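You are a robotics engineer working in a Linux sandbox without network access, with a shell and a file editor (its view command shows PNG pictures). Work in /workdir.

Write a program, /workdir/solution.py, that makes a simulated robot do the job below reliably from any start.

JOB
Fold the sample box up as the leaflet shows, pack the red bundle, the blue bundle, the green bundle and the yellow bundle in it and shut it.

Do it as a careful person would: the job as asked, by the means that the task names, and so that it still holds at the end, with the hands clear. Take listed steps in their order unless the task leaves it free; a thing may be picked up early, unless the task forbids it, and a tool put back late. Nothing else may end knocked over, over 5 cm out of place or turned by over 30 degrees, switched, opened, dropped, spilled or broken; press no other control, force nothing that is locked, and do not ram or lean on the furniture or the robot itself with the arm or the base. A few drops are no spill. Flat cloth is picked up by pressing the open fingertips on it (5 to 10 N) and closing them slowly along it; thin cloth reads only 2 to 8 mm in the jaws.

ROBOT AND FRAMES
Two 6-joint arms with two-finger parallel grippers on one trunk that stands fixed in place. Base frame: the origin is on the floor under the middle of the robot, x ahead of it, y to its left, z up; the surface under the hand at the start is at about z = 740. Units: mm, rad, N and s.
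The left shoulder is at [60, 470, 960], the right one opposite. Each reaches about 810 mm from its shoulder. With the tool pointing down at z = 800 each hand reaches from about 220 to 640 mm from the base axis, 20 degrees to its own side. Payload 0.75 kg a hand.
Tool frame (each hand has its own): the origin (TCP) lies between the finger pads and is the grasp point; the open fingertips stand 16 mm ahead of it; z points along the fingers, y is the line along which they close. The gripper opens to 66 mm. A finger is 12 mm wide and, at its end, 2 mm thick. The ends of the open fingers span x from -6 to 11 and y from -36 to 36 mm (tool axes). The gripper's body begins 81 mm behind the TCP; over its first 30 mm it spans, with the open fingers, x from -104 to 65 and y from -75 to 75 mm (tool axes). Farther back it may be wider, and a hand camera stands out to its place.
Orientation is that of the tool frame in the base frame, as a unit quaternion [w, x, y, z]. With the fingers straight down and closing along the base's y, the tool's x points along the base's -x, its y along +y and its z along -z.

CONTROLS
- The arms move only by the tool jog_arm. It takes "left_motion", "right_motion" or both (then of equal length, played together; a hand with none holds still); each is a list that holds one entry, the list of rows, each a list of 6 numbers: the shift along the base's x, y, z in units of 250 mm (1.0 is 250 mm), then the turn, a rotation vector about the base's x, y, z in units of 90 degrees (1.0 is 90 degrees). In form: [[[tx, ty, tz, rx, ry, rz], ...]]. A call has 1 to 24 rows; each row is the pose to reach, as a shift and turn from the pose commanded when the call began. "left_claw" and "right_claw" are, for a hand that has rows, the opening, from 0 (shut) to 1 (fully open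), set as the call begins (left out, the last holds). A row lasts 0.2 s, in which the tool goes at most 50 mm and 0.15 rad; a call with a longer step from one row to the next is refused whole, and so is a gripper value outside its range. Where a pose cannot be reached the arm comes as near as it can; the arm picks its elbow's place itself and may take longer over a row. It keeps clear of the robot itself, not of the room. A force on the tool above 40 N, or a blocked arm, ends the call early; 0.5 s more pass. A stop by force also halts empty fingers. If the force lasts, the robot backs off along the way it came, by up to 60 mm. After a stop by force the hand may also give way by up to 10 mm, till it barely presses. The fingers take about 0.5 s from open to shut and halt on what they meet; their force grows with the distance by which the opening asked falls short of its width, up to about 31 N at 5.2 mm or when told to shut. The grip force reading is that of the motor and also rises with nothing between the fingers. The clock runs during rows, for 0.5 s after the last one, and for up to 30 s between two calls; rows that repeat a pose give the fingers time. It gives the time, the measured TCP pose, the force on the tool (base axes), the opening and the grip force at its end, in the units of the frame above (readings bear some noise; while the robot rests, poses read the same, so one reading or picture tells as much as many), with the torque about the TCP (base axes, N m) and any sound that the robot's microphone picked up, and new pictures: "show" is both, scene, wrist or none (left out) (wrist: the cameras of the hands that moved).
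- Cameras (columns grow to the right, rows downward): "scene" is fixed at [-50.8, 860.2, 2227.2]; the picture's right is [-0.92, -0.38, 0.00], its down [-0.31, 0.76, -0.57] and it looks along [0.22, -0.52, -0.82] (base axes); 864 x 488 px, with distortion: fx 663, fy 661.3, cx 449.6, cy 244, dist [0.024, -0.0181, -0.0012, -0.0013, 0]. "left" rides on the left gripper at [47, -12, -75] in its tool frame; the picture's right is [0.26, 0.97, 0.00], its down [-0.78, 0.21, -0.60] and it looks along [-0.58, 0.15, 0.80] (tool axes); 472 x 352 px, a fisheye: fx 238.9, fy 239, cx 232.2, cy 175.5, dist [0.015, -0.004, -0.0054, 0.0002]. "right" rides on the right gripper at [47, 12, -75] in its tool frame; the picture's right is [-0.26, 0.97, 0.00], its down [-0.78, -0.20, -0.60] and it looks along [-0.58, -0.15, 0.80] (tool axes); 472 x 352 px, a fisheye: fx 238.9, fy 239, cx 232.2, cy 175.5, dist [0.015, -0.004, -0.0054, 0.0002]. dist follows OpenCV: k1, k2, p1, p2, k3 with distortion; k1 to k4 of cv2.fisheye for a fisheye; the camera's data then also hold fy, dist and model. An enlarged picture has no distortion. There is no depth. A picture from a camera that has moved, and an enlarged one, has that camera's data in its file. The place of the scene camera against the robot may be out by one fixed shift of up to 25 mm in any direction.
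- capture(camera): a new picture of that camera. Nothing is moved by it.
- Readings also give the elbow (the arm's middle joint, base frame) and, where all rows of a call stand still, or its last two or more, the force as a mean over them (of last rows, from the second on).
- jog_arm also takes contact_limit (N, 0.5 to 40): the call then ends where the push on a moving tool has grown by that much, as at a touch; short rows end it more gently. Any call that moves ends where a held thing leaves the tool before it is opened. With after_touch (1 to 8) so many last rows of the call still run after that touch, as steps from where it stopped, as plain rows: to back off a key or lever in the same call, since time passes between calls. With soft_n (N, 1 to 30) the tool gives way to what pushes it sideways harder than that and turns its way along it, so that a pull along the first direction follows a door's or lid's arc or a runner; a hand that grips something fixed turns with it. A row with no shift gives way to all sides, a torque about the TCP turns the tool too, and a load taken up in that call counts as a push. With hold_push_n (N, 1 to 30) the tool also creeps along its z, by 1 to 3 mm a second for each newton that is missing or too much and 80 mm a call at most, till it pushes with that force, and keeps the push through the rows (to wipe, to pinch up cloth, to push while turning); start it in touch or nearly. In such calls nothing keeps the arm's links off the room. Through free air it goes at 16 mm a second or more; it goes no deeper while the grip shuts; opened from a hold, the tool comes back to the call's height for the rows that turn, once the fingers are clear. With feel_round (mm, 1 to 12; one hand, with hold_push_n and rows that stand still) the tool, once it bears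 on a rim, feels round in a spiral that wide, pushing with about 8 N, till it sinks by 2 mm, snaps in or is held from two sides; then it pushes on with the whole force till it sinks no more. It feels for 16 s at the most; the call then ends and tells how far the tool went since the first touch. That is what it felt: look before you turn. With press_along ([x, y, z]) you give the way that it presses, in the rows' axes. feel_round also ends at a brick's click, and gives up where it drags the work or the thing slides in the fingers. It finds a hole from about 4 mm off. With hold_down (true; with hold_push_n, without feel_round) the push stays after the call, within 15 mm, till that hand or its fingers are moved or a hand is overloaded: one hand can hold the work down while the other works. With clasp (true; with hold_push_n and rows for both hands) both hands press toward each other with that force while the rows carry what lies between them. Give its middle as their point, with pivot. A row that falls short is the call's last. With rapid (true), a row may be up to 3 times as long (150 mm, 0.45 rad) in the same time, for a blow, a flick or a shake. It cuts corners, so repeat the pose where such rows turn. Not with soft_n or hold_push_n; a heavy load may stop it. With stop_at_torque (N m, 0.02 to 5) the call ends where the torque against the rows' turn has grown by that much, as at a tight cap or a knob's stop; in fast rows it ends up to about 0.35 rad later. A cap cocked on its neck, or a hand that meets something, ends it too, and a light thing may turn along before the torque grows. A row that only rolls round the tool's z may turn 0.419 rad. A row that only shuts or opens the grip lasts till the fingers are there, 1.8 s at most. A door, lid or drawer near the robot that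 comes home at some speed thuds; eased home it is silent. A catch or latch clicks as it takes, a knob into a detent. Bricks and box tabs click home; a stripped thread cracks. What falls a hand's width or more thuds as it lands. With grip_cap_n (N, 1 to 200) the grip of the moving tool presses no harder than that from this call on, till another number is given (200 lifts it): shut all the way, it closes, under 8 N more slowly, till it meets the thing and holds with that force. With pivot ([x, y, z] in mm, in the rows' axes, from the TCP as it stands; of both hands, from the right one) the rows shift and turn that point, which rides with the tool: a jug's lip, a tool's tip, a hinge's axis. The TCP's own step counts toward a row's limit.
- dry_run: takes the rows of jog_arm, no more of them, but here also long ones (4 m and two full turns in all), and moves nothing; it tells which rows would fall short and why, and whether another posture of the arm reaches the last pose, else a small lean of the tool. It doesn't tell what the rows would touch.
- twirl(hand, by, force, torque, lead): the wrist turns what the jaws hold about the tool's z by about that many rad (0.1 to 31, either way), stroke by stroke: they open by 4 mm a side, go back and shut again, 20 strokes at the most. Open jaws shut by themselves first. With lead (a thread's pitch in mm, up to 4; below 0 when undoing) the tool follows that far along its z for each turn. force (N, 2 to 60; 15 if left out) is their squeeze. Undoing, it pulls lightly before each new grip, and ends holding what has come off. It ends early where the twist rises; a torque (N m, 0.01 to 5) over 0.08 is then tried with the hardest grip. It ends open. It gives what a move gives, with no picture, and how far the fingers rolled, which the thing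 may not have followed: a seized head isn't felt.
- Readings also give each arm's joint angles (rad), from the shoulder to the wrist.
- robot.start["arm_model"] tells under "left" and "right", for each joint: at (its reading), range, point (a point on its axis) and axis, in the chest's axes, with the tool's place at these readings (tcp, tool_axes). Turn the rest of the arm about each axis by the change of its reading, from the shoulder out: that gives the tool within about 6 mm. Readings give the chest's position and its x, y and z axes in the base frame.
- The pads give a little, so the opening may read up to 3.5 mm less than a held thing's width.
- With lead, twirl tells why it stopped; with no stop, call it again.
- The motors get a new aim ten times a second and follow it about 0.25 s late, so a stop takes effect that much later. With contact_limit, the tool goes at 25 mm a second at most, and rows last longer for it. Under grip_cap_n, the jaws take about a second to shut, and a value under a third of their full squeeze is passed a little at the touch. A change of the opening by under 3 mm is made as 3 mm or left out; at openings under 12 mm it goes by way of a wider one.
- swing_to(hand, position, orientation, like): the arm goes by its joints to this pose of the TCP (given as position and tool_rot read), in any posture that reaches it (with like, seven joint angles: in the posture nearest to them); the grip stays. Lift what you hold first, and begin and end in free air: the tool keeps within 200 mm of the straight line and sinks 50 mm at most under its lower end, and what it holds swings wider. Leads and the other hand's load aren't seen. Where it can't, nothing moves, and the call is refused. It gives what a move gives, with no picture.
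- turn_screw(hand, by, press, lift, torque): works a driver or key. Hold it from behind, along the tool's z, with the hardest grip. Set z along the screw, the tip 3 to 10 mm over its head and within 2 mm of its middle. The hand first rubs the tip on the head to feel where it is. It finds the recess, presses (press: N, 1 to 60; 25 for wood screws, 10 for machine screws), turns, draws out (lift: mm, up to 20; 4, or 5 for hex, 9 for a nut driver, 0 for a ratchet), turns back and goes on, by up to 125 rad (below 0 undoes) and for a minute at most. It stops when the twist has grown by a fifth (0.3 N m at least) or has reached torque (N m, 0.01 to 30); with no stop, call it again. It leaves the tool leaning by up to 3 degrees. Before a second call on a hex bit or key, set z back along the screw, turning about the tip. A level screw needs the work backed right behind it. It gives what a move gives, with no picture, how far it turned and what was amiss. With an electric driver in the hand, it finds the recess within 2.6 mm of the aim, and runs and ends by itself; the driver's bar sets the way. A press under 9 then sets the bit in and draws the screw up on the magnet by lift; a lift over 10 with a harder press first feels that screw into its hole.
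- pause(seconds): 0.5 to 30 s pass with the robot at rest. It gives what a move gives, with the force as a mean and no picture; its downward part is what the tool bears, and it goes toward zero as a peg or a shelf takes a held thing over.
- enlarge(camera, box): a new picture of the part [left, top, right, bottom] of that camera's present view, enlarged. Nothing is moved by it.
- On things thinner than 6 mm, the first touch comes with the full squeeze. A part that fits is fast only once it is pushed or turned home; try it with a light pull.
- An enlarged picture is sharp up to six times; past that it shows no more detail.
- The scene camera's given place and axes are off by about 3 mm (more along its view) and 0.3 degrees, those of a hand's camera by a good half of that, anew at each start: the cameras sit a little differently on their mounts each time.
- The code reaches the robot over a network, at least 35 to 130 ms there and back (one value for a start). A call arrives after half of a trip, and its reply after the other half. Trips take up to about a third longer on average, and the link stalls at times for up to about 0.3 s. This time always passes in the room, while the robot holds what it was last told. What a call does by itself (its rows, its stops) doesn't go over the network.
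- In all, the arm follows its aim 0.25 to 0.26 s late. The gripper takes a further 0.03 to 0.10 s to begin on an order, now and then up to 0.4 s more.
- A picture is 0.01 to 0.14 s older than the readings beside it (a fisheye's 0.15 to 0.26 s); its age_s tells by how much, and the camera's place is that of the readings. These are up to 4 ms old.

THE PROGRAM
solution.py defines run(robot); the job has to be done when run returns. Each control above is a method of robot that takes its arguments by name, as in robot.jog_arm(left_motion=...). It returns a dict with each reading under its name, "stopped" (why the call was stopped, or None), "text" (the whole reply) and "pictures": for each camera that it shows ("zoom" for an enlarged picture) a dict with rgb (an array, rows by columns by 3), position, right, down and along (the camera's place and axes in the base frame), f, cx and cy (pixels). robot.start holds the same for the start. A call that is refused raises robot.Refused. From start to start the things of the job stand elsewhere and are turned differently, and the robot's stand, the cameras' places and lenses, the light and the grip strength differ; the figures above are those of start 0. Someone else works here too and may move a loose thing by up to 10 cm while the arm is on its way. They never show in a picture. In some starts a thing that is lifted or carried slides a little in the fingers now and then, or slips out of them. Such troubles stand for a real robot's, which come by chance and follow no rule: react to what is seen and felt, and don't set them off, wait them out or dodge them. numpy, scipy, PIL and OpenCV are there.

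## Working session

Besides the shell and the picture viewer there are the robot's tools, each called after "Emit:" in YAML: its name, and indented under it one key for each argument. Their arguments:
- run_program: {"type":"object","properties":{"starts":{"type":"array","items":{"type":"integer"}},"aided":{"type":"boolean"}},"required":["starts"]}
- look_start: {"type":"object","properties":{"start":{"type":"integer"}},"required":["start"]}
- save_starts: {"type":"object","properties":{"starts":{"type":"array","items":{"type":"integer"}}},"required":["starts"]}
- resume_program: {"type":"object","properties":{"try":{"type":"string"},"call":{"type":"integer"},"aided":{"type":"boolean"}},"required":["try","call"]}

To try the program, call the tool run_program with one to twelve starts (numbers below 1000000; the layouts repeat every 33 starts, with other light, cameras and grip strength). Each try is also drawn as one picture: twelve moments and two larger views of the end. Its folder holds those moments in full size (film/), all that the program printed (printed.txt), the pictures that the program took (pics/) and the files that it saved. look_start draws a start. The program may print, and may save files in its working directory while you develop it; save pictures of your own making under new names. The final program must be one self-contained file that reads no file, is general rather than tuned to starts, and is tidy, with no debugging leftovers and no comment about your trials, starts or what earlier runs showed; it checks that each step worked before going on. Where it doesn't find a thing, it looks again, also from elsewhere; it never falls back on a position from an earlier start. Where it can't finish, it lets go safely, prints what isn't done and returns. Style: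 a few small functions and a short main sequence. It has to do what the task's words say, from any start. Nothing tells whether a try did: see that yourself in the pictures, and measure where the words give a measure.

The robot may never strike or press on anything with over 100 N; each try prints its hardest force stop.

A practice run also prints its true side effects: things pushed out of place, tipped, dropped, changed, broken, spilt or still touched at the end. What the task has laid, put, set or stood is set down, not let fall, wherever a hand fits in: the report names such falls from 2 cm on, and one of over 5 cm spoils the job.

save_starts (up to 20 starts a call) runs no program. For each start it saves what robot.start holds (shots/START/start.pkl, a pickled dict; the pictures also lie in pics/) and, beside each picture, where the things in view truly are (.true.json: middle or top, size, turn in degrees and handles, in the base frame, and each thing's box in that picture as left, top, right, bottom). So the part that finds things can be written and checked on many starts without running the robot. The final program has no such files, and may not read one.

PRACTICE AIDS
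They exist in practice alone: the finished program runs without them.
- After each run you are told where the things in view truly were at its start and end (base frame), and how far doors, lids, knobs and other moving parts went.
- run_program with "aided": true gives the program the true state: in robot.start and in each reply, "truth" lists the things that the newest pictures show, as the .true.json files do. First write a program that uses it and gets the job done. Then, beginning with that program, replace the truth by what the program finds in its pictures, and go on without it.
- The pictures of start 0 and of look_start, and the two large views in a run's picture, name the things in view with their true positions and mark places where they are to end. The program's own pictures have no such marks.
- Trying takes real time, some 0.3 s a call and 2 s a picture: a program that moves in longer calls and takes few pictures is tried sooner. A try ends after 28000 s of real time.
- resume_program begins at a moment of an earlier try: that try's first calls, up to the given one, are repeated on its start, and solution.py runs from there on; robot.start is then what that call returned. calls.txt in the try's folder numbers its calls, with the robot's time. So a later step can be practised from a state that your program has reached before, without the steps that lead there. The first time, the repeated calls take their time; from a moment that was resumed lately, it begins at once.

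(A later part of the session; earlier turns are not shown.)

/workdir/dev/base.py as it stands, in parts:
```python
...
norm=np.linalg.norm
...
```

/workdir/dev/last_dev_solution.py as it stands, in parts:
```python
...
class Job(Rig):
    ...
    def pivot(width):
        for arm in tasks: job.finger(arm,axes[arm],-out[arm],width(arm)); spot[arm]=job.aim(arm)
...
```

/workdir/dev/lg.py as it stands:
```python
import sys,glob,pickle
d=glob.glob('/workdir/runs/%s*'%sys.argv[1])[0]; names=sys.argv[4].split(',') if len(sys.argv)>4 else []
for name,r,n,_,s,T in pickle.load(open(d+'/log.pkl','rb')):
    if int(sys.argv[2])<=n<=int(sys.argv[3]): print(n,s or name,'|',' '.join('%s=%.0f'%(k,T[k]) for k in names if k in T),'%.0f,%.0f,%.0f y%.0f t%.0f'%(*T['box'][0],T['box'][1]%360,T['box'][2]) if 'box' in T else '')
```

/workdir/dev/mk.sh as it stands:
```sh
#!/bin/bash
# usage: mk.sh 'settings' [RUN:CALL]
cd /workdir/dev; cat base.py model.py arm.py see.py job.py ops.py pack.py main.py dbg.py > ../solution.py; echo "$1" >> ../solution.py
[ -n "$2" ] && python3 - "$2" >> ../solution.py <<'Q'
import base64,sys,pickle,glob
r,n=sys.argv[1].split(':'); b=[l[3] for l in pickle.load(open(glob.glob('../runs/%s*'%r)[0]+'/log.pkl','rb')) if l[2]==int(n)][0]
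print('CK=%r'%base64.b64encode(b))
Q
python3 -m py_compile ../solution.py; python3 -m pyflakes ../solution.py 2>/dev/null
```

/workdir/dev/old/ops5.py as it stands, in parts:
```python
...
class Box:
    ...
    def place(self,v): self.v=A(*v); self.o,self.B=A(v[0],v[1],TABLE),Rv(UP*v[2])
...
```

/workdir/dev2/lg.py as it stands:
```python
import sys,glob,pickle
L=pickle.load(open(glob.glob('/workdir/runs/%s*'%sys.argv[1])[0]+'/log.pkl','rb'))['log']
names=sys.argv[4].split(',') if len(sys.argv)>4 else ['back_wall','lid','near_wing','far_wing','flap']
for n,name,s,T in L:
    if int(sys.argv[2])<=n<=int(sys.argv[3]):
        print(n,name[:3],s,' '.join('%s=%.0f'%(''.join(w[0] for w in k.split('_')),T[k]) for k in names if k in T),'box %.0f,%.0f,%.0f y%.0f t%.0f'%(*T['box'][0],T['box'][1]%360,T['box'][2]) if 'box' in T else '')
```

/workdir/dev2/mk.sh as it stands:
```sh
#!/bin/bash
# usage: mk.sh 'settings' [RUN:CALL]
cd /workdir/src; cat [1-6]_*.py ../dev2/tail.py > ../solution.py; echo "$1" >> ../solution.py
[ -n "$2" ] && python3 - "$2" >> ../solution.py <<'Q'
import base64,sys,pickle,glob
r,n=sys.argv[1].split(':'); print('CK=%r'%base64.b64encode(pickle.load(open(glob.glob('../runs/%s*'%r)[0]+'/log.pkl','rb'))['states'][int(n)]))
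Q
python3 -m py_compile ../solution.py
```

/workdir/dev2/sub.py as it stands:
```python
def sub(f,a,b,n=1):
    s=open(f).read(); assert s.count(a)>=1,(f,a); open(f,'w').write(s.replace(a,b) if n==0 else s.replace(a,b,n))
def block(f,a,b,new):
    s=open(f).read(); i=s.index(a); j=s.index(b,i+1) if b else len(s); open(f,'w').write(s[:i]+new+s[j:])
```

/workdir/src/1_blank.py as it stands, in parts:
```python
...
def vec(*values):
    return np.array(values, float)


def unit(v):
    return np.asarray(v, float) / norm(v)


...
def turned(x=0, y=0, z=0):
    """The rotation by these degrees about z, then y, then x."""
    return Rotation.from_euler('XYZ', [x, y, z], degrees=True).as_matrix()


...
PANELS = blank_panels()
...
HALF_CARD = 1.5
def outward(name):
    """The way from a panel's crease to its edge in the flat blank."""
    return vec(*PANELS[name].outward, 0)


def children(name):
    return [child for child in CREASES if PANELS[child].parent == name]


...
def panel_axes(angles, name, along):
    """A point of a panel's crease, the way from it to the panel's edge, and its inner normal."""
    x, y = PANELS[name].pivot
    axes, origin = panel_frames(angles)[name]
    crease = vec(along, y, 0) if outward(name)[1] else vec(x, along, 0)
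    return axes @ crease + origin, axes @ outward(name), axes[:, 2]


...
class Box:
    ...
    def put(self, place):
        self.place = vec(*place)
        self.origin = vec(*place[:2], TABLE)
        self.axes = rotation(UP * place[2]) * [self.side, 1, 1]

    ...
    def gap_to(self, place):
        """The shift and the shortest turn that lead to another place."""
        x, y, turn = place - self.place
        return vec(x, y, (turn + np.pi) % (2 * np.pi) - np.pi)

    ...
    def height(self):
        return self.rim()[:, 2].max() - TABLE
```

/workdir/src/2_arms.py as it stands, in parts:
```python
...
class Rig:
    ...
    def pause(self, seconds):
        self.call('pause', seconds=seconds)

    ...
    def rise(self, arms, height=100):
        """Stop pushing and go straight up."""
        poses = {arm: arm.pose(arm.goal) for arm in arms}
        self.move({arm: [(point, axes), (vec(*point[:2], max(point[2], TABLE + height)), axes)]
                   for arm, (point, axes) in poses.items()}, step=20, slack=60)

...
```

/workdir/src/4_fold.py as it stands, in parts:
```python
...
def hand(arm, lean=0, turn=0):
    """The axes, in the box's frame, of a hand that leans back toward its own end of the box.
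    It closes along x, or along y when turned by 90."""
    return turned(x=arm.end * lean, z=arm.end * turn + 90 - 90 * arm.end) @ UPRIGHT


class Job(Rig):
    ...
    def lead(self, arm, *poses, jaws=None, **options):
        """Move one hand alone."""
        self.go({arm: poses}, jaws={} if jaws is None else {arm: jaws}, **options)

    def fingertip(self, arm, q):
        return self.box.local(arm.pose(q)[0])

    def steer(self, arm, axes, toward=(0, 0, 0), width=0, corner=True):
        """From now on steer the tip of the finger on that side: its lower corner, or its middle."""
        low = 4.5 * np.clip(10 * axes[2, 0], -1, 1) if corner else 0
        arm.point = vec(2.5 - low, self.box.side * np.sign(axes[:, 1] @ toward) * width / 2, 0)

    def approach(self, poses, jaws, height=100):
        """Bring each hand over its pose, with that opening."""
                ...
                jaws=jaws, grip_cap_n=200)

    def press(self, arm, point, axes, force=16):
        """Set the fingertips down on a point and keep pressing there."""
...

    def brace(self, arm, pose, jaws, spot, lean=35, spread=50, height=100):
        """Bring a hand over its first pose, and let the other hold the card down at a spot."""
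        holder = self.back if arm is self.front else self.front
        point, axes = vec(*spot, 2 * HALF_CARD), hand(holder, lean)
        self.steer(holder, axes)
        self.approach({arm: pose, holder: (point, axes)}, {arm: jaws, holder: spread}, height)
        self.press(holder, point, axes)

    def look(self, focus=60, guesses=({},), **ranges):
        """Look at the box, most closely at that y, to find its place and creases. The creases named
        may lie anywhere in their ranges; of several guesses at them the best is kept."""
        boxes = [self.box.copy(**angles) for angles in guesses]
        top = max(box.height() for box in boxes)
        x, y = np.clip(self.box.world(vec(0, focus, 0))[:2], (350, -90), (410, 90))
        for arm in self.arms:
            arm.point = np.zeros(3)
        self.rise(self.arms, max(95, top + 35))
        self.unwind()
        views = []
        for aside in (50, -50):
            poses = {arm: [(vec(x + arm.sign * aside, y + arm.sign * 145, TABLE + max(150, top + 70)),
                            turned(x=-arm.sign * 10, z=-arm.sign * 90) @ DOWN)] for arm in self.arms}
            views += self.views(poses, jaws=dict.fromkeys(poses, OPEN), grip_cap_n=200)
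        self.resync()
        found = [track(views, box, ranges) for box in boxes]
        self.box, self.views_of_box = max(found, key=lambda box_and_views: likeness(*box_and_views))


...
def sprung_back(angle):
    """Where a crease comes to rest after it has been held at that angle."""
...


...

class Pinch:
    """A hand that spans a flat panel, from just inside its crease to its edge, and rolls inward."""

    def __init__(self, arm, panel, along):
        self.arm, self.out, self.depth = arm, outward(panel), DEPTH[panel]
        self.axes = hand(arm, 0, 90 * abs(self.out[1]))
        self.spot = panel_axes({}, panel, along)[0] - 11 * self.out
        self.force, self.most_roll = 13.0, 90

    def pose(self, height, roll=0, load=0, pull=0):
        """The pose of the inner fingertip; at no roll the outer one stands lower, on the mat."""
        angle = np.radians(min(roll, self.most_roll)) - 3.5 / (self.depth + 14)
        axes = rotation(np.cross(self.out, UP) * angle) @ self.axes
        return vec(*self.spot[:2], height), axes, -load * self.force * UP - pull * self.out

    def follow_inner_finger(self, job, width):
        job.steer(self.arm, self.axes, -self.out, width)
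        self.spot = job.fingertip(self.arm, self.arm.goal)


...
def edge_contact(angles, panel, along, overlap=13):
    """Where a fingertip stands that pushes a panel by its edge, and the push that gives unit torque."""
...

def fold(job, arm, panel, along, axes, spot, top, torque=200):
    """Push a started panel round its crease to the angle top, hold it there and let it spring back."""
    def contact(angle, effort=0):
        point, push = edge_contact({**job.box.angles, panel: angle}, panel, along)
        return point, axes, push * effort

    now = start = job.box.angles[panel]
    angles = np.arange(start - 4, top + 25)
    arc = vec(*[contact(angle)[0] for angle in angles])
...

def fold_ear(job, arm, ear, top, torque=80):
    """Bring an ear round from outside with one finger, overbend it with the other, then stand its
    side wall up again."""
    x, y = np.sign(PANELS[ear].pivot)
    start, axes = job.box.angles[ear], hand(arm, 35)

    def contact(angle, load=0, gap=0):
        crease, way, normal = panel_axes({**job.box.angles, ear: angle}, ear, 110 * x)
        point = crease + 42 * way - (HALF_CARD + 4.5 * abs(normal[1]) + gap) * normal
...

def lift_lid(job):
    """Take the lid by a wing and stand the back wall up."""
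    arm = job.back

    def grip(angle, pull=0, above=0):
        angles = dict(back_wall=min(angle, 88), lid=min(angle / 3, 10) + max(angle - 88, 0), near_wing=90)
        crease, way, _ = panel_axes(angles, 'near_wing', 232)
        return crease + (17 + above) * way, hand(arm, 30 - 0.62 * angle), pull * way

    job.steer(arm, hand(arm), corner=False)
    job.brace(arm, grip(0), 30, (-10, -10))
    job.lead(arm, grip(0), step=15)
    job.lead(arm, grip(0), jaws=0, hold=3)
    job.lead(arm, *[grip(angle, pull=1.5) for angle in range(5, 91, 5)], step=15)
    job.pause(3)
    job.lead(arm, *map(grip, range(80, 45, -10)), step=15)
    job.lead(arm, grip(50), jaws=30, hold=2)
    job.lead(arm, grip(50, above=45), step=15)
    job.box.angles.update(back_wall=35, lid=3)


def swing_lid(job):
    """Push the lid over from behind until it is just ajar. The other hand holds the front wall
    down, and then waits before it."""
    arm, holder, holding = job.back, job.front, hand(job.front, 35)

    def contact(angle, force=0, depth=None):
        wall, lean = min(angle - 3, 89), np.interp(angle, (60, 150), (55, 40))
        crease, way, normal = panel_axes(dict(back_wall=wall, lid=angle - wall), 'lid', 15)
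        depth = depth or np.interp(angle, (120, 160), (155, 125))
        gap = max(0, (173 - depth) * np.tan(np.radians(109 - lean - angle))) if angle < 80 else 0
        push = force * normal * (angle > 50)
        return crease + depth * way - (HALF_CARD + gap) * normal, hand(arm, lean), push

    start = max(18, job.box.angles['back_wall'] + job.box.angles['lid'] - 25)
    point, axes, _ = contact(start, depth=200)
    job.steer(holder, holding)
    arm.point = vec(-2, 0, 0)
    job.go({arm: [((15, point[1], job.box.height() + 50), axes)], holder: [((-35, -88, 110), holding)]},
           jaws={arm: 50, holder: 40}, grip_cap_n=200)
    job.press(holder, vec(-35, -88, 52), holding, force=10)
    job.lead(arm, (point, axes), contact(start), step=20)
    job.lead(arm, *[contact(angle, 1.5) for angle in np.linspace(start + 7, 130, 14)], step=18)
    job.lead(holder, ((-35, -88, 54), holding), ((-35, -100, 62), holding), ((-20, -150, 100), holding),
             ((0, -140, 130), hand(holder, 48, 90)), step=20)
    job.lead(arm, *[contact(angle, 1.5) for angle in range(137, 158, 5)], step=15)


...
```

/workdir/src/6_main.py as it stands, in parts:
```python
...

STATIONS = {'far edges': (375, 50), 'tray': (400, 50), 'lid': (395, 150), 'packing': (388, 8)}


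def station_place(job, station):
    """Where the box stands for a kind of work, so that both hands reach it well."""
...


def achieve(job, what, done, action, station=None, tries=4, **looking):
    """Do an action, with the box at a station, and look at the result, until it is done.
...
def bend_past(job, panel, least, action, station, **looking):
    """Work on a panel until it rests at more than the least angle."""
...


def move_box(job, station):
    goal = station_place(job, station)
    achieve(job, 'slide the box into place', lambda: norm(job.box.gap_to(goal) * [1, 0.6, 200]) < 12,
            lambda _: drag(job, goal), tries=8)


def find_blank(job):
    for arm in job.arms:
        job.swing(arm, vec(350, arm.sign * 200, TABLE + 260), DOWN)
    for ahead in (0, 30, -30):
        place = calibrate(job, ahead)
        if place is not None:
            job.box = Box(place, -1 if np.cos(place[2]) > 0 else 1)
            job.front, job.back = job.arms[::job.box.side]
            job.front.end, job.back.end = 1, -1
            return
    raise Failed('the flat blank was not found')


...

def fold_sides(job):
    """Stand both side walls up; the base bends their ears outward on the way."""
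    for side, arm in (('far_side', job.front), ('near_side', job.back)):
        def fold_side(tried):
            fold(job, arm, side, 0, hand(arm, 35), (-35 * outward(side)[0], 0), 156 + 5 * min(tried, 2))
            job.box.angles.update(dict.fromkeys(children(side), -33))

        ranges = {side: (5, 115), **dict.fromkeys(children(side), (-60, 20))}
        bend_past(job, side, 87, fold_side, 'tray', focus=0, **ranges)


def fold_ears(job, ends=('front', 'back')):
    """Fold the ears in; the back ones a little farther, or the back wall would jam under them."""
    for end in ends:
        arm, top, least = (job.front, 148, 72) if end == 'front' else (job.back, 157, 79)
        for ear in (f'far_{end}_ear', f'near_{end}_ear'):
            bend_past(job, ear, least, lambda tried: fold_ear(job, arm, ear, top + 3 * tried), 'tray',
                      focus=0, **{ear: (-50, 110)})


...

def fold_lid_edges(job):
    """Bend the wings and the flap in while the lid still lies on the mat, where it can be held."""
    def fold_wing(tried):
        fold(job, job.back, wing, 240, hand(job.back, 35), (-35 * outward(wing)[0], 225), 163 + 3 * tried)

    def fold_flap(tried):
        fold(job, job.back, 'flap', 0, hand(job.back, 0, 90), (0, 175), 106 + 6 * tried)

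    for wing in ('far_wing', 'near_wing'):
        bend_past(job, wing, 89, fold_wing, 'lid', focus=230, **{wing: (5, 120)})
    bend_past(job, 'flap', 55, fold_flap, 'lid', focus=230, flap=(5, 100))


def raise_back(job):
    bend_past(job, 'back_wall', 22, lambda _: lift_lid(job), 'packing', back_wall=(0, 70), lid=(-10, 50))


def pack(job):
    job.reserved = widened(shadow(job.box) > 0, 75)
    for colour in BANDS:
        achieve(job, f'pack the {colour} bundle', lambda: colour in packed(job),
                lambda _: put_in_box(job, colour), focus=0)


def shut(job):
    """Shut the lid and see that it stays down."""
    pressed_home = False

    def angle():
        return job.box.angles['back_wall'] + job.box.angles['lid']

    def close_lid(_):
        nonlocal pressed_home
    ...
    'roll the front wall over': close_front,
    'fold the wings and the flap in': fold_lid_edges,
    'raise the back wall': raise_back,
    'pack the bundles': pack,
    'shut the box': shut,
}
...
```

```bash
cd /workdir/src; mkdir -p v2 && cp [1-6]_*.py v2/; python3 - <<'E'
import sys; sys.path.insert(0,'../dev2')
from sub import *
block('4_fold.py','    def brace(self','    def look(','''    def brace(self, arm, pose, jaws, spot, lean=35, spread=50, height=100):
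        """Bring a hand over its first pose, and let the other hold the card down at a spot. A spot
        on the raised lid is brought down to the mat, which tips the box. Gives the way back up."""
        holder = self.back if arm is self.front else self.front
        point, axes = vec(*spot, 2 * HALF_CARD), hand(holder, lean)
        arc = [(place, axes) for place in lid_arc(self.box.angles, point)]
        self.steer(holder, axes)
        self.approach({arm: pose, holder: arc[0]}, {arm: jaws, holder: spread},
                      max(height, self.box.height() + 25))
        self.lead(holder, *arc[:2], step=25)
        self.lead(holder, *arc[2:], step=12)
        self.press(holder, point, axes)
        return arc[::-1]

''')
block('4_fold.py','    def brace(self','    def look(','''    def brace(self, arm, pose, jaws, spot, lean=35, spread=50, height=100):
        """Bring a hand over its first pose, and let the other hold the card down at a spot."""
        holder = self.back if arm is self.front else self.front
        point, axes = vec(*spot, 2 * HALF_CARD), hand(holder, lean)
        self.steer(holder, axes)
        self.approach({arm: pose, holder: (point, axes)}, {arm: jaws, holder: spread}, height)
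        self.press(holder, point, axes)

''')
block('4_fold.py','def fold(job','def fold_ear','''def push_round(job, arm, panel, along, axes, top, hold_down, torque=200):
    """Push a started panel round its crease to the angle top, hold it there and let it spring back.
    hold_down is given the hand's first pose and opening, and braces the box."""
    def contact(angle, effort=0):
        point, push = edge_contact({panel: angle}, panel, along)
        return point, axes, push * effort

    now = start = job.box.angles[panel]
    angles = np.arange(start - 4, top + 25)
    arc = vec(*[contact(angle)[0] for angle in angles])
    outside = contact(start)[0] + 8 * outward(panel), axes
    job.steer(arm, axes, outward(panel), 40)
    hold_down(outside, 40)
    job.lead(arm, outside, step=15)
    effort = torque
    for stroke in range(22):
        aim = min(now + 16, top)
        job.lead(arm, contact(aim, effort * min(1, (aim - start) / (0.7 * start + 10))), step=8)
        here = job.fingertip(arm, arm.q)
        now = max(start, angles[norm(arc - here, axis=1).argmin()])
        if now > top - 2.5 or effort >= 2.2 * torque:
            break
        if stroke:
            point, _, push = contact(aim, 1)
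            lag = (point - here) @ unit(push)
            most = 2.2 if aim == top else 1.3
            effort = np.clip(effort + 0.25 * lag / norm(push), 0.4 * torque, most * torque)
    job.pause(4)
    easing = np.linspace(effort, -effort, 8).clip(0)
    job.lead(arm, *map(contact, np.linspace(now, 0.45 * now, 8), easing), step=12)
    job.rise([arm])
    job.box.angles[panel] = sprung_back(now)


def fold_side(job, arm, side, top):
    """Stand a side wall up; the base bends its ears outward on the way."""
    spot = -35 * outward(side)[0], 0
    push_round(job, arm, side, 0, hand(arm, 35), top, lambda pose, jaws: job.brace(arm, pose, jaws, spot))
    job.box.angles.update(dict.fromkeys(children(side), -33))


def fold_on_lid(job, panel, along, axes, spot, top):
    """Bend a wing or the flap in. For that the other hand tips the box back, by a spot on the raised
    lid, until the lid lies on the mat."""
    arm, holder, holding = job.back, job.front, hand(job.front, 35)
    height, (wall, lid) = job.box.height() + 25, (job.box.angles[name] for name in ('back_wall', 'lid'))

    def on_lid(part, gap=0):
        crease, way, normal = panel_axes(dict(back_wall=part * wall, lid=part * lid), 'lid', spot[0])
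        return crease + spot[1] * way + (HALF_CARD + gap) * normal, holding

    above, arc = on_lid(1, gap=15), [on_lid(part) for part in np.linspace(1, 0, 7)]

    def tip_back(pose, jaws):
        job.steer(holder, holding)
        job.approach({arm: pose, holder: above}, {arm: jaws, holder: 50}, height)
        job.lead(holder, above, step=25)
        job.lead(holder, *arc[:-1], step=12)
        job.press(holder, *arc[-1])

    push_round(job, arm, panel, along, axes, top, tip_back)
    job.rise([arm], height + 30)
    job.lead(holder, *arc[::-1], above, step=12)


''')
block('4_fold.py','def lift_lid(job):','def swing_lid','''def lift_lid(job):
    """Slip a finger under the flap and push the lid up until the back wall stands upright."""
    arm, axes = job.back, hand(job.back, 48, 90)

    def contact(angle, force=0, depth=22):
        angles = dict(job.box.angles, back_wall=min(angle, 88), lid=min(angle / 3, 12) + max(angle - 88, 0))
        crease, way, normal = panel_axes(angles, 'flap', 0)
        point = crease + depth * way - HALF_CARD * normal
        return vec(*point[:2], max(point[2], 3)), axes, force * normal

    start = job.box.angles['back_wall'] - 8
    under = contact(start)[0]
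    before = under + [0, 35, 0], axes
    job.steer(arm, axes, (0, 1, 0), 40, corner=False)
    job.brace(arm, before, 40, (-10, -10), height=max(100, job.box.height() + 25))
    job.lead(arm, before, step=15)
    job.lead(arm, (under + [0, 8, 0], axes), step=8)
    job.lead(arm, *[contact(angle, 1) for angle in np.linspace(start + 12, 92, 15)], step=18)
    job.pause(4)
    job.lead(arm, *map(contact, range(85, 20, -10)), step=18)
    job.lead(arm, (contact(25)[0] + [0, 45, 0], axes), step=18)
    job.box.angles.update(back_wall=40, lid=3)


''')
sub('4_fold.py','class Pinch:','''def pull(job, goal):
    """Take the box by its front wall and slide it to a place."""
    arm = job.front
    astride = (0, -87.5, 30), hand(arm, 0, 90)
    job.steer(arm, astride[1])
    job.approach({arm: astride}, {arm: 34})
    job.lead(arm, astride, step=15)
    job.lead(arm, astride, jaws=0, grip_cap_n=10, hold=4)
    job.box.put(job.box.place + job.box.gap_to(goal))
    job.lead(arm, astride, step=12, hold=1)
    job.lead(arm, astride, jaws=34, hold=2)


class Pinch:''')
block('6_main.py','def move_box','def find_blank','''def move_box(job, station):
    goal, slide = station_place(job, station), pull if job.box.angles['back_wall'] > 10 else drag
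    achieve(job, 'slide the box into place', lambda: norm(job.box.gap_to(goal) * [1, 0.6, 200]) < 12,
            lambda _: slide(job, goal), tries=8)


''')
block('6_main.py','def fold_sides','def fold_ears','''def fold_sides(job):
    for side, arm in (('far_side', job.front), ('near_side', job.back)):
        ranges = {side: (5, 115), **dict.fromkeys(children(side), (-60, 20))}
        bend_past(job, side, 87, lambda tried: fold_side(job, arm, side, 156 + 5 * min(tried, 2)), 'tray',
                  focus=0, **ranges)


''')
block('6_main.py','def fold_lid_edges','def pack(job)','''def raise_back(job):
    bend_past(job, 'back_wall', 22, lambda _: lift_lid(job), 'lid', focus=160, **RAISED_LID)


def fold_lid_edges(job):
    """Bend the wings and the flap in, and see that the back wall has stayed up."""
    def fold_wing(tried):
        fold_on_lid(job, wing, 240, hand(job.back, 35), (-35 * outward(wing)[0], 85), 163 + 3 * tried)

    def fold_flap(tried):
        fold_on_lid(job, 'flap', 0, hand(job.back, 0, 90), (0, 35), 106 + 6 * tried)

    for wing in ('far_wing', 'near_wing'):
        bend_past(job, wing, 89, fold_wing, 'lid', focus=160, **RAISED_LID, **{wing: (5, 120)})
    bend_past(job, 'flap', 55, fold_flap, 'lid', focus=160, **RAISED_LID, flap=(5, 100))
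    raise_back(job)


''')
sub('6_main.py',"def pack(job):\n","def pack(job):\n    move_box(job, 'packing')\n")
sub('6_main.py',"'packing': (388, 8)}\n","'packing': (388, 8)}\nRAISED_LID = dict(back_wall=(0, 70), lid=(-10, 40))\n")
sub('6_main.py',"""    'fold the wings and the flap in': fold_lid_edges,
    'raise the back wall': raise_back,
""","""    'raise the back wall': raise_back,
    'fold the wings and the flap in': fold_lid_edges,
""")
E
../dev2/mk.sh 'FIRST=6; LAST=8' 072_start1023:297
```

```text
(no output)
```

Emit:
resume_program:
  try: "072_start1023"
  call: 297
  aided: true

```text
start 1023: the program ran to its end; ended at 937 s after 124 calls; force stops 0; side effects: none; picture: runs/075_start1023/film.png
truly, at the start (base frame, mm): sample box middle [393.0, -12.0, 741.0], turned -179.0 degrees; bundle middle [324.0, 312.0, 752.0], turned -68.0 degrees; sample box inside top [393.0, -14.0, 743.0], turned -179.0 degrees; bundle middle [404.0, 286.0, 752.0], turned 99.0 degrees; bundle middle [435.0, -564.0, 752.0], turned 33.0 degrees; bundle middle [312.0, -465.0, 752.0], turned -85.0 degrees; sample box front wall middle [390.0, 104.0, 741.0], turned to -0.0 degrees (shut 90.0, open 0.0); sample box wall top middle [389.0, 132.0, 741.0], turned to -0.0 degrees (shut 90.0, open 0.0); sample box right side middle [271.0, -15.0, 741.0], turned to 0.0 degrees (shut 90.0, open 0.0); sample box right front ear middle [269.0, 102.0, 741.0], turned to -0.0 degrees (shut 90.0, open 0.0); sample box inner wall middle [388.0, 159.0, 741.0], turned to 0.0 degrees (shut 90.0, open 0.0); sample box left side middle [514.0, -9.0, 741.0], turned to 0.0 degrees (shut 90.0, open 0.0); sample box left front ear middle [511.0, 108.0, 741.0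], turned to -0.0 degrees (shut 90.0, open 0.0); sample box back wall middle [395.0, -129.0, 741.0], turned to -0.0 degrees (shut 90.0, open 0.0); sample box lid middle [398.0, -240.0, 741.0], turned to 0.0 degrees (shut 90.0, open 0.0); sample box right back ear middle [274.0, -131.0, 741.0], turned to 0.0 degrees (shut 90.0, open 0.0)
truly, at the end (base frame, mm): sample box middle [401.0, 138.0, 741.0], turned -180.0 degrees; bundle middle [324.0, 312.0, 752.0], turned -68.0 degrees; sample box inside top [401.0, 137.0, 743.0], turned -180.0 degrees; bundle middle [466.0, 323.0, 752.0], turned -180.0 degrees; bundle middle [435.0, -564.0, 752.0], turned 33.0 degrees; bundle middle [312.0, -465.0, 752.0], turned -85.0 degrees; sample box lid flap middle [402.0, -139.0, 879.0], turned to 65.1 degrees (shut 90.0, open 0.0); sample box left lid wing middle [490.0, -60.0, 831.0], turned to 99.7 degrees (shut 90.0, open 0.0); sample box lid middle [402.0, -68.0, 814.0], turned to -0.9 degrees (shut 90.0, open 0.0); sample box wall top middle [400.0, 227.0, 791.0], turned to 88.7 degrees (shut 90.0, open 0.0); sample box right side middle [304.0, 138.0, 766.0], turned to 90.7 degrees (shut 90.0, open 0.0); sample box right lid wing middle [310.0, -61.0, 832.0], turned to 91.3 degrees (shut 90.0, open 0.0); sample box right back ear middle [332.0, 52.0, 766.0], turned to 94.5 degrees (shut 90.0, open 0.0); sample box inner wall middle [400.0, 223.0, 767.0], turned to 90.5 degrees (shut 90.0, open 0.0); sample box front wall middle [400.0, 230.0, 766.0], turned to 89.4 degrees (shut 90.0, open 0.0); sample box back wall middle [401.0, 26.0, 755.0], turned to 32.7 degrees (shut 90.0, open 0.0)
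truly, parts that move: sample box front wall turns from 90 (shut) to 0 (open) degrees: -0 at the start, -0.1 to 90.5 on the way, 89.4 at the end; sample box wall top turns from 90 (shut) to 0 (open) degrees: -0 at the start, -0.1 to 97.9 on the way, 88.7 at the end; sample box right side turns from 90 (shut) to 0 (open) degrees: 0 at the start, 0 to 157.8 on the way, 90.7 at the end; sample box right front ear turns from 90 (shut) to 0 (open) degrees: -0 at the start, -68.7 to 152.1 on the way, 89.6 at the end; sample box inner wall turns from 90 (shut) to 0 (open) degrees: 0 at the start, 0 to 109.2 on the way, 90.5 at the end; sample box left side turns from 90 (shut) to 0 (open) degrees: 0 at the start, 0 to 160.1 on the way, 90 at the end; sample box left front ear turns from 90 (shut) to 0 (open) degrees: -0 at the start, -75.9 to 148.9 on the way, 89.6 at the end; sample box back wall turns from 90 (shut) to 0 (open) degrees: -0 at the start, -0 to 90.5 on the way, 32.7 at the end
ok 421
```

```bash
cd /workdir; d=$(ls -d runs/* | tail -1); cat $d/out.txt | cut -c1-200; python3 dev2/lg.py $(basename $d) 301 345 | cut -c1-150
```

```text
   look 300 401,146,179.4 d(4.0,-0.8,-0.6)
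STEP raise the back wall 300
   look 313 402,145,179.7 d(3.6,-1.4,-0.3) back_wall=40 lid=-6/-1
STEP fold the wings and the flap in 313
   look 334 406,127,177.8 d(7.9,-5.1,-2.2) TILT 31 back_wall=1/31 lid=-5/-1 far_wing=88/98
   look 342 393,167,181.9 d(4.4,-0.9,-0.1)
   look 350 396,146,179.5 d(4.6,-1.0,-0.5)
   look 367 397,142,179.9 d(4.7,-1.8,-0.1) back_wall=3/0 lid=-3/-0 far_wing=102/103
   look 389 402,143,179.6 d(4.3,-1.4,-0.4) back_wall=3/0 lid=-4/-1 near_wing=91/91
   look 408 404,139,180.0 d(4.8,-0.1,-0.0) back_wall=3/1 lid=-4/-1 flap=63/65
   look 421 405,138,180.1 d(3.6,-0.4,0.1) back_wall=37 lid=-6/-1
301 jog l -10,-11,99 e 0,-1,-1 F 8,-4,2 w50  r 1,368,97 e 1,-1,-3 F -8,-3,-4 w40   f=19 box 397,147,742 y180 t0
302 jog l -6,-12,12 e 4,-2,-3 F 8,-3,5 w50   f=19 box 397,147,742 y180 t0
303 jog l -9,-11,3 e 1,-1,-0 F 11,-6,28 w50   f=19 box 397,147,741 y180 t0
304 jog r -0,368,1 e -0,-1,-2 F 4,2,5 w40   f=19 box 397,147,741 y180 t0
305 jog r -1,341,1 e -1,-1,-2 F 6,4,4 w40   l=-0 f=19 box 397,147,741 y180 t0
306 jog r 0,126,241 e 0,85,3 F 8,10,-3 w40   bw=70 f=20 box 397,147,741 y180 t0
307 jog r -0,42,238 e -0,1,1 F 11,15,-3 w40   bw=90 f=20 box 397,147,741 y180 t0
308 pau  bw=90 f=20 box 397,147,741 y180 t0
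309 jog r 0,296,132 e 0,1,-2 F -3,-1,4 w40   l=-0 f=20 box 397,147,741 y180 t0
310 jog r 1,340,133 e 1,-1,-1 F -8,-5,-4 w40   bw=36 f=20 box 398,147,741 y180 t0
311 jog l -10,-4,221 e 0,-0,-1 F 1,0,-6 w50  r -3,327,222 e -0,-0,0 F 0,-1,-7 w40   l=-1 nw=16 fw=13 f=20 box 398,146,741 y180 t0
312 jog l -48,13,256 e 1,-1,-1 F 12,-10,-6 w65  r 48,305,256 e -0,-0,-1 F -1,-1,-5 w66   l=-1 nw=16 fw=13 f=20 box 398,146,741 y180 t0
313 jog l 52,15,257 e 0,-1,-0 F -9,9,2 w65  r -53,304,256 e -2,-1,-1 F 10,5,-3 w66   l=-1 nw=16 fw=13 f=20 box 398,146,741 y180 t0
314 jog l 37,189,187 e 2,-1,-2 F 7,-11,-1 w50  r -140,241,188 e -0,1,-0 F 13,7,-1 w40   bw=36 l=-1 nw=16 fw=13 f=20 box 398,146,741 y180 t0
315 jog l 35,190,96 e 0,0,1 F -2,2,4 w50   bw=36 l=-1 nw=16 fw=13 f=20 box 398,146,741 y180 t0
316 jog l 36,224,17 e 1,-1,0 F 7,-10,5 w50   bw=31 l=-1 nw=16 fw=13 f=20 box 398,137,780 y180 t25
317 jog l 35,225,15 e 0,-1,-0 F 7,-11,4 w50   bw=31 l=-1 nw=16 fw=13 f=20 box 398,136,782 y180 t26
318 jog l 36,226,4 e 0,0,1 F 3,-5,24 w50   bw=31 l=0 nw=16 fw=13 f=20 box 398,132,789 y180 t31
319 jog r -141,241,4 e -1,1,0 F 10,5,4 w40   bw=31 l=0 nw=16 fw=13 f=20 box 398,132,789 y180 t31
320 jog r -130,240,8 e -3,0,1 F -18,-6,-5 w42   bw=31 l=0 nw=16 fw=22 f=20 box 398,132,789 y180 t31
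321 jog r -124,240,18 e -3,-0,2 F -20,-6,-5 w42   bw=31 l=0 nw=16 fw=39 f=20 box 398,132,789 y180 t31
322 jog r -116,239,28 e -3,-1,5 F -16,-5,-4 w42   bw=31 l=0 nw=16 fw=56 f=20 box 398,132,789 y180 t31
323 jog r -105,240,33 e -3,0,5 F -15,-3,-0 w41   bw=31 l=0 nw=16 fw=74 f=20 box 398,132,789 y180 t31
324 jog r -81,236,26 e 13,-4,-4 F -12,-1,-1 w41   bw=31 l=0 nw=16 fw=118 f=20 box 398,132,789 y180 t31
325 jog r -66,237,16 e 8,-3,-7 F -13,-6,-2 w41   bw=31 l=0 nw=16 fw=152 f=20 box 398,132,789 y180 t31
326 jog r -63,237,9 e 3,-3,-2 F -2,-3,7 w40   bw=31 l=0 nw=16 fw=166 f=20 box 398,132,789 y180 t31
327 pau  bw=31 l=0 nw=16 fw=168 f=20 box 398,132,789 y180 t31
328 jog r -103,240,28 e -1,-0,-0 F 10,6,4 w40   bw=31 l=0 nw=16 fw=98 f=20 box 398,132,789 y180 t31
329 jog r -103,240,95 e -1,0,-5 F -1,0,-6 w40   bw=31 l=0 nw=16 fw=98 f=20 box 398,132,789 y180 t31
330 jog r -105,241,216 e -3,1,-2 F -1,-0,-6 w40   bw=31 l=0 nw=16 fw=98 f=20 box 398,132,789 y180 t31
331 jog l 36,189,91 e 1,-1,-4 F -9,12,-3 w50   bw=31 l=-1 nw=16 fw=98 f=20 box 398,132,788 y180 t31
332 jog l 36,196,195 e 1,0,-3 F -0,-0,-5 w50  r -85,235,222 e -3,1,-1 F -2,-1,-4 w40   bw=31 l=-1 nw=16 fw=98 f=20 box 398,132,788 y180 t31
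333 jog l -51,14,234 e -2,-1,1 F 12,-9,-3 w65  r 50,308,231 e 1,3,-2 F -7,-6,-0 w66   nw=16 f=20 box 398,132,788 y180 t31
334 jog l 51,15,233 e 0,0,-1 F -9,9,1 w65  r -52,304,233 e -2,-1,-1 F 11,8,-3 w66   fw=98 f=20 box 398,132,788 y180 t31
335 jog l 0,-17,100 e 0,-2,0 F -0,2,5 w0  r 2,231,98 e 2,1,-2 F -2,-1,3 w0   l=-1 fw=98 f=20 box 398,132,788 y180 t31
336 jog l 1,-18,13 e 1,-3,-0 F -2,2,3 w0  r 3,230,11 e 3,0,-2 F 0,-1,3 w0   l=-4 nw=16 fw=98 f=20 box 398,143,750 y180 t5
337 jog l 2,-19,2 e 2,-4,-1 F 1,-2,24 w0  r 2,231,1 e 2,1,-2 F 3,4,21 w0   l=-0 nw=16 fw=98 f=20 box 398,144,741 y180 t0
338 jog l 14,-45,4 e 1,-7,1 F -8,8,13 w0  r 1,204,1 e 2,-3,-2 F 4,13,16 w0   l=-0 nw=16 fw=98 f=20 box 389,168,741 y182 t0
339 jog l 1,-22,3 e 1,-7,0 F 3,-3,15 w0  r 2,227,1 e 2,-3,-2 F -1,-2,15 w0   l=-0 nw=16 fw=98 f=20 box 389,168,741 y182 t0
340 jog l -1,-12,93 e -1,-3,-2 F 1,-1,-6 w0  r 2,221,93 e 2,-2,-2 F 0,0,-6 w0   l=-0 fw=98 f=20 box 389,168,741 y182 t0
341 jog l -51,-86,147 e 0,-1,-3 F 1,0,-6 w66  r 53,203,149 e 1,-1,-1 F -1,-0,-5 w66   l=-0 nw=16 f=20 box 389,168,741 y182 t0
342 jog l 49,-88,149 e 1,-2,-1 F -8,4,-2 w66  r -48,207,151 e -0,2,1 F 12,11,-2 w66   l=-0 fw=98 f=20 box 389,168,741 y182 t0
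343 jog l 2,-17,100 e 2,-2,-0 F 7,-5,2 w0  r -0,231,98 e -0,1,-2 F -9,-10,-3 w0   l=-0 fw=98 f=20 box 389,168,741 y182 t0
344 jog l 1,-17,11 e 1,-2,-2 F -2,1,3 w0  r 1,232,12 e 1,2,-1 F -0,-2,3 w0   l=-0 fw=98 f=20 box 389,168,741 y182 t0
345 jog l 1,-17,3 e 1,-2,0 F 1,-3,25 w0  r 1,232,1 e 1,2,-2 F 2,2,19 w0   l=-0 fw=98 f=20 box 389,167,741 y182 t0
```

```bash
cd /workdir/src; python3 - <<'E'
import sys; sys.path.insert(0,'../dev2')
from sub import *
block('4_fold.py','def fold_on_lid','def fold_ear','''def fold_on_lid(job, panel, along, axes, spot, top):
    """Bend a wing or the flap in. For that the other hand rocks the box back, by a spot on the raised
    lid, until the lid lies on the mat; afterwards it rocks the box forward by its front wall."""
    arm, holder, holding = job.back, job.front, hand(job.front, 35)
    height, wall = job.box.height() + 25, job.box.angles['back_wall']

    def swung(point, angle):
        crease = vec(0, PANELS['back_wall'].pivot[1], HALF_CARD)
        return crease + turned(x=angle) @ (vec(*point) - crease), holding

    back = [swung((*spot, 2 * HALF_CARD), angle) for angle in np.linspace(wall + 8, 0, 8)]
    forward = [swung((0, -84, 52), angle) for angle in np.linspace(-48, 0, 8)]

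    def rock_back(pose, jaws):
        job.steer(holder, holding)
        job.approach({arm: pose, holder: back[0]}, {arm: jaws, holder: 50}, height)
        job.lead(holder, back[0], step=25)
        job.lead(holder, *back[:-1], step=12)
        job.press(holder, *back[-1])

    push_round(job, arm, panel, along, axes, top, rock_back)
    job.rise([arm], height + 30)
    job.lead(holder, *back[::-1], forward[0], step=20)
    job.lead(holder, *forward, step=14, hold=1)


''')
sub('4_fold.py',"""        angles = dict(job.box.angles, back_wall=min(angle, 88), lid=min(angle / 3, 12) + max(angle - 88, 0))
""","""        angles = dict(job.box.angles, back_wall=min(angle, 88), lid=min(angle / 3, 12) + max(angle - 88, 0))
""")
sub('4_fold.py',"job.box.angles.update(back_wall=40, lid=3)","job.box.angles.update(back_wall=36, lid=0)")
sub('6_main.py',"RAISED_LID = dict(back_wall=(0, 70), lid=(-10, 40))\n","")
sub('6_main.py',"**RAISED_LID","back_wall=(0, 70)",0)
sub('6_main.py',"0, 85)" if False else "[0], 85)","[0], 225)")
sub('6_main.py',"(0, 35), 106","(0, 200), 106")
E
../dev2/mk.sh 'FIRST=6' 072_start1023:297
```

```text
(no output)
```

Emit:
resume_program:
  try: "072_start1023"
  call: 297
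  aided: true

```text
start 1023: the program ran to its end; ended at 1084 s after 173 calls; force stops 0; side effects: none; picture: runs/076_start1023/film.png
truly, at the start (base frame, mm): sample box middle [393.0, -12.0, 741.0], turned -179.0 degrees; bundle middle [324.0, 312.0, 752.0], turned -68.0 degrees; sample box inside top [393.0, -14.0, 743.0], turned -179.0 degrees; bundle middle [404.0, 286.0, 752.0], turned 99.0 degrees; bundle middle [435.0, -564.0, 752.0], turned 33.0 degrees; bundle middle [312.0, -465.0, 752.0], turned -85.0 degrees; sample box front wall middle [390.0, 104.0, 741.0], turned to -0.0 degrees (shut 90.0, open 0.0); sample box wall top middle [389.0, 132.0, 741.0], turned to -0.0 degrees (shut 90.0, open 0.0); sample box right side middle [271.0, -15.0, 741.0], turned to 0.0 degrees (shut 90.0, open 0.0); sample box right front ear middle [269.0, 102.0, 741.0], turned to -0.0 degrees (shut 90.0, open 0.0); sample box inner wall middle [388.0, 159.0, 741.0], turned to 0.0 degrees (shut 90.0, open 0.0); sample box left side middle [514.0, -9.0, 741.0], turned to 0.0 degrees (shut 90.0, open 0.0); sample box left front ear middle [511.0, 108.0, 741.0], turned to -0.0 degrees (shut 90.0, open 0.0); sample box back wall middle [395.0, -129.0, 741.0], turned to -0.0 degrees (shut 90.0, open 0.0); sample box lid middle [398.0, -240.0, 741.0], turned to 0.0 degrees (shut 90.0, open 0.0); sample box right back ear middle [274.0, -131.0, 741.0], turned to 0.0 degrees (shut 90.0, open 0.0)
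truly, at the end (base frame, mm): sample box wall top middle [385.0, 104.0, 791.0], turned to 87.7 degrees (shut 90.0, open 0.0); sample box lid flap middle [385.0, 96.0, 770.0], turned to 87.5 degrees (shut 90.0, open 0.0); sample box front wall middle [385.0, 108.0, 766.0], turned to 89.4 degrees (shut 90.0, open 0.0); sample box back wall middle [384.0, -77.0, 766.0], turned to 87.9 degrees (shut 90.0, open 0.0); sample box inner wall middle [385.0, 100.0, 767.0], turned to 91.4 degrees (shut 90.0, open 0.0); sample box lid middle [384.0, 9.0, 790.0], turned to 92.2 degrees (shut 90.0, open 0.0); sample box right lid wing middle [294.0, 13.0, 771.0], turned to 93.7 degrees (shut 90.0, open 0.0); sample box right side middle [288.0, 16.0, 766.0], turned to 90.7 degrees (shut 90.0, open 0.0); sample box left side middle [481.0, 15.0, 766.0], turned to 90.0 degrees (shut 90.0, open 0.0); leaflet middle [723.0, -91.0, 873.0], turned -102.0 degrees
truly, parts that move: sample box front wall turns from 90 (shut) to 0 (open) degrees: -0 at the start, -0 to 90.2 on the way, 89.4 at the end; sample box wall top turns from 90 (shut) to 0 (open) degrees: -0 at the start, -0 to 88.8 on the way, 87.7 at the end; sample box right side turns from 90 (shut) to 0 (open) degrees: 0 at the start, 0 to 90.7 on the way, 90.7 at the end; sample box right front ear turns from 90 (shut) to 0 (open) degrees: -0 at the start, -0 to 89.6 on the way, 89.6 at the end; sample box inner wall turns from 90 (shut) to 0 (open) degrees: 0 at the start, 0 to 91.7 on the way, 91.4 at the end; sample box left side turns from 90 (shut) to 0 (open) degrees: 0 at the start, 0 to 90.1 on the way, 90 at the end; sample box left front ear turns from 90 (shut) to 0 (open) degrees: -0 at the start, -0 to -0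 on the way, -0 at the end; sample box back wall turns from 90 (shut) to 0 (open) degrees: -0 at the start, -0 to 90.5 on the way, 87.9 at the end
ok 470
```

```bash
cd /workdir; d=$(ls -d runs/* | tail -1); cat $d/out.txt | cut -c1-200; python3 dev2/lg.py $(basename $d) 329 336 | cut -c1-150
```

```text
   look 300 401,146,179.4 d(4.2,-0.8,-0.6)
STEP raise the back wall 300
   look 313 401,145,179.5 d(3.3,-2.1,-0.5) back_wall=39/36
STEP fold the wings and the flap in 313
   look 335 401,146,179.8 d(3.7,-1.6,-0.2) back_wall=38/34 far_wing=97/97
   look 358 401,147,180.0 d(3.5,-0.9,0.0) back_wall=39/34 near_wing=94/94
   CLOSE 369 0
   look 378 402,147,180.2 d(4.0,-0.9,0.2) back_wall=40/34 lid=-7/-0 flap=70/67
STEP pack the bundles 378
   look 386 389,10,179.7 d(3.9,-0.2,-0.3)
   look 399 389,10,179.7 d(4.4,0.2,-0.3)
   look 413 389,12,179.6 d(3.7,-0.3,-0.4)
   look 428 389,12,179.6 d(3.8,-0.5,-0.4)
   look 443 389,12,179.6 d(3.8,-0.4,-0.4)
STEP shut the box 443
   look 470 389,15,179.7 d(4.1,-0.7,-0.3) back_wall=87/88 lid=88/92 flap=60/88
329 jog r -105,241,96 e -2,1,-4 F 1,-0,-6 w40   bw=31 l=0 nw=16 fw=97 f=20 box 398,132,789 y180 t31
330 jog r -104,240,215 e -1,0,-3 F -1,-1,-5 w40   bw=31 l=0 nw=16 fw=97 f=20 box 398,132,789 y180 t31
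331 jog l 1,10,164 e 1,-1,-2 F -9,7,-2 w50   bw=31 l=-1 fw=97 box 398,132,788 y180 t31
332 jog l 2,-83,52 e 2,1,-0 F -1,2,6 w50   l=-1 fw=97 f=20 box 398,147,741 y180 t0
333 jog l -1,-80,198 e -1,-1,-0 F 1,-1,-5 w50  r -85,234,223 e -2,-0,1 F -3,-2,-3 w40   l=-1 nw=16 fw=97 f=20 box 397,148,741 y180 t0
334 jog l -47,15,232 e 2,1,-1 F 12,-9,-4 w65  r 49,306,231 e 0,0,-2 F -9,-7,0 w66   bw=34 l=-1 nw=16 fw=97 f=20 box 397,148,741 y180 t0
335 jog l 50,15,233 e -1,-0,-0 F -10,8,3 w65  r -51,305,233 e -0,0,-0 F 11,7,-4 w66   bw=34 l=-1 nw=16 fw=97 f=20 box 397,148,741 y180 t0
336 jog l -35,181,182 e -0,-2,0 F 13,-12,-1 w50  r 139,241,182 e -0,1,-0 F -7,-7,0 w40   bw=34 l=-1 nw=16 fw=97 f=20 box 397,148,741 y180 t0
```

```bash
cd /workdir; python3 dev2/lg.py 076 359 386 back_wall,flap | cut -c1-140; grep -c CLOSE runs/072_*/out.txt; grep CLOSE runs/072_*/out.txt | head
```

```text
359 jog l 0,165,181 e 0,-0,-1 F 9,-10,-0 w50  r 1,359,181 e 1,-0,-2 F -8,-7,-1 w40   bw=34 f=20 box 398,148,741 y180 t0
360 jog l 0,165,79 e 0,-0,-2 F -3,3,4 w50   bw=34 f=20 box 398,148,741 y180 t0
361 jog l -0,198,15 e -0,-1,-1 F 8,-10,5 w50   bw=31 f=20 box 398,139,780 y180 t25
362 jog l -1,200,14 e -1,-0,-1 F 9,-12,4 w50   bw=31 f=20 box 398,138,781 y180 t26
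363 jog l -1,200,3 e -1,-0,0 F 6,-7,25 w50   bw=31 f=20 box 398,134,789 y180 t31
364 jog r 2,361,3 e 2,1,-1 F 2,2,4 w40   bw=31 f=18 box 398,134,789 y180 t31
365 jog r 0,350,11 e 0,4,-0 F 11,17,4 w42   bw=31 f=25 box 398,134,789 y180 t31
366 jog r -0,347,17 e -0,7,-1 F 3,11,-3 w43   bw=31 f=35 box 398,134,789 y180 t31
367 jog r -2,335,27 e -2,-1,6 F 1,8,-0 w42   bw=31 f=59 box 398,134,789 y180 t31
368 jog r -2,314,31 e -2,-8,4 F 6,12,2 w41   bw=31 f=91 box 398,134,789 y180 t31
369 jog r -2,301,29 e -2,-6,0 F 6,12,4 w41   bw=31 f=115 box 398,134,789 y180 t31
370 pau  bw=31 f=118 box 398,134,789 y180 t31
371 jog r 2,339,17 e 2,1,-3 F -8,-9,-6 w40   bw=31 f=67 box 398,134,789 y180 t31
372 jog r -1,337,99 e -1,-0,-1 F 1,-0,-5 w40   bw=31 f=67 box 398,134,789 y180 t31
373 jog r -1,338,211 e -1,-0,-1 F -1,-0,-6 w40   bw=31 f=67 box 398,134,789 y180 t31
374 jog l -1,10,164 e -1,-2,-2 F -8,6,-2 w50   bw=34 f=67 box 398,148,741 y180 t0
375 jog l 1,-83,52 e 1,1,0 F -1,1,8 w51   f=67 box 398,148,741 y180 t0
376 jog l 1,-78,201 e 1,0,0 F 1,0,-6 w50  r -5,318,214 e -3,0,2 F -2,-2,-3 w40   f=67 box 398,148,741 y180 t0
377 jog l -49,14,234 e 1,-1,-1 F 6,-6,-2 w65  r 50,305,235 e -0,-0,-1 F -9,-8,1 w66   bw=34 f=67 box 398,148,741 y180 t0
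378 jog l 51,16,235 e 1,1,-1 F -10,9,1 w65  r -50,304,235 e -1,-2,-0 F 11,7,-2 w66   bw=34 f=67 box 398,148,741 y180 t0
379 jog l 0,-88,99 e 0,-1,-1 F -1,2,4 w34   f=67 box 398,148,741 y180 t0
380 jog l 1,-89,28 e 1,-1,-2 F -1,1,3 w34   bw=34 f=67 box 398,148,741 y180 t0
381 jog l 1,-90,27 e 1,-3,-3 F 3,-2,3 w9   bw=34 f=67 box 398,151,741 y180 t0
382 jog l 0,-89,28 e 0,-2,-2 F 8,-10,2 w9   f=67 box 385,11,742 y180 t0
383 jog l 0,-89,28 e 0,-1,-2 F 0,-0,0 w34   f=67 box 385,10,741 y180 t0
384 jog l -3,-89,199 e -0,-1,-2 F 0,0,-5 w34  r -66,164,235 e -3,-2,-0 F 5,3,-1 w66   f=67 box 385,10,741 y180 t0
385 jog l -49,-85,235 e 1,0,-1 F 13,-10,-5 w66  r 49,206,236 e -1,1,-1 F -9,-5,2 w66   bw=34 f=67 box 385,10,741 y180 t0
386 jog l 51,-85,235 e 1,-0,-1 F -9,10,2 w66  r -50,204,234 e 0,-1,-2 F 9,5,-3 w66   bw=34 f=67 box 385,10,741 y180 t0
runs/072_start1023/out.txt:0
runs/072_start1051/out.txt:0
```

```bash
cd /workdir/src; sed -i 's/(0, 200), 106/(0, 182), 106/' 6_main.py; ../dev2/mk.sh '
_start_roll=start_roll; ONCE=[]
def start_roll(job):
    _start_roll(job)
    if not ONCE:
        ONCE.append(1); raise Failed("test of the restart")
'; cat > ../dev2/sm.sh <<'E'
#!/bin/bash
for d in /workdir/runs/$1_*; do echo "== $(basename $d): $(cat $d/printed.txt | tail -1 | cut -c1-100)"; sed -n "/STEP $2/,/STEP $3/p" $d/out.txt | grep -v '^STEP' | sed -E 's/^ +look ([0-9]+) [^ ]+ (d\([^)]*\))?/\1/; s/back_wall/bw/g; s/front_wall/fw/g; s/_wing/W/g; s/inner_wall/iw/g; s/wall_top/wt/g; s/ [a-z]+_[a-z]+_ear=[^ ]+//g; s/Trouble in trying to //; s/\(the readings.*//; s/; the commanded.*//; s/heard: //' | tr '\n' '|' ; echo; done
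E
chmod +x ../dev2/sm.sh
```

```text
(no output)
```

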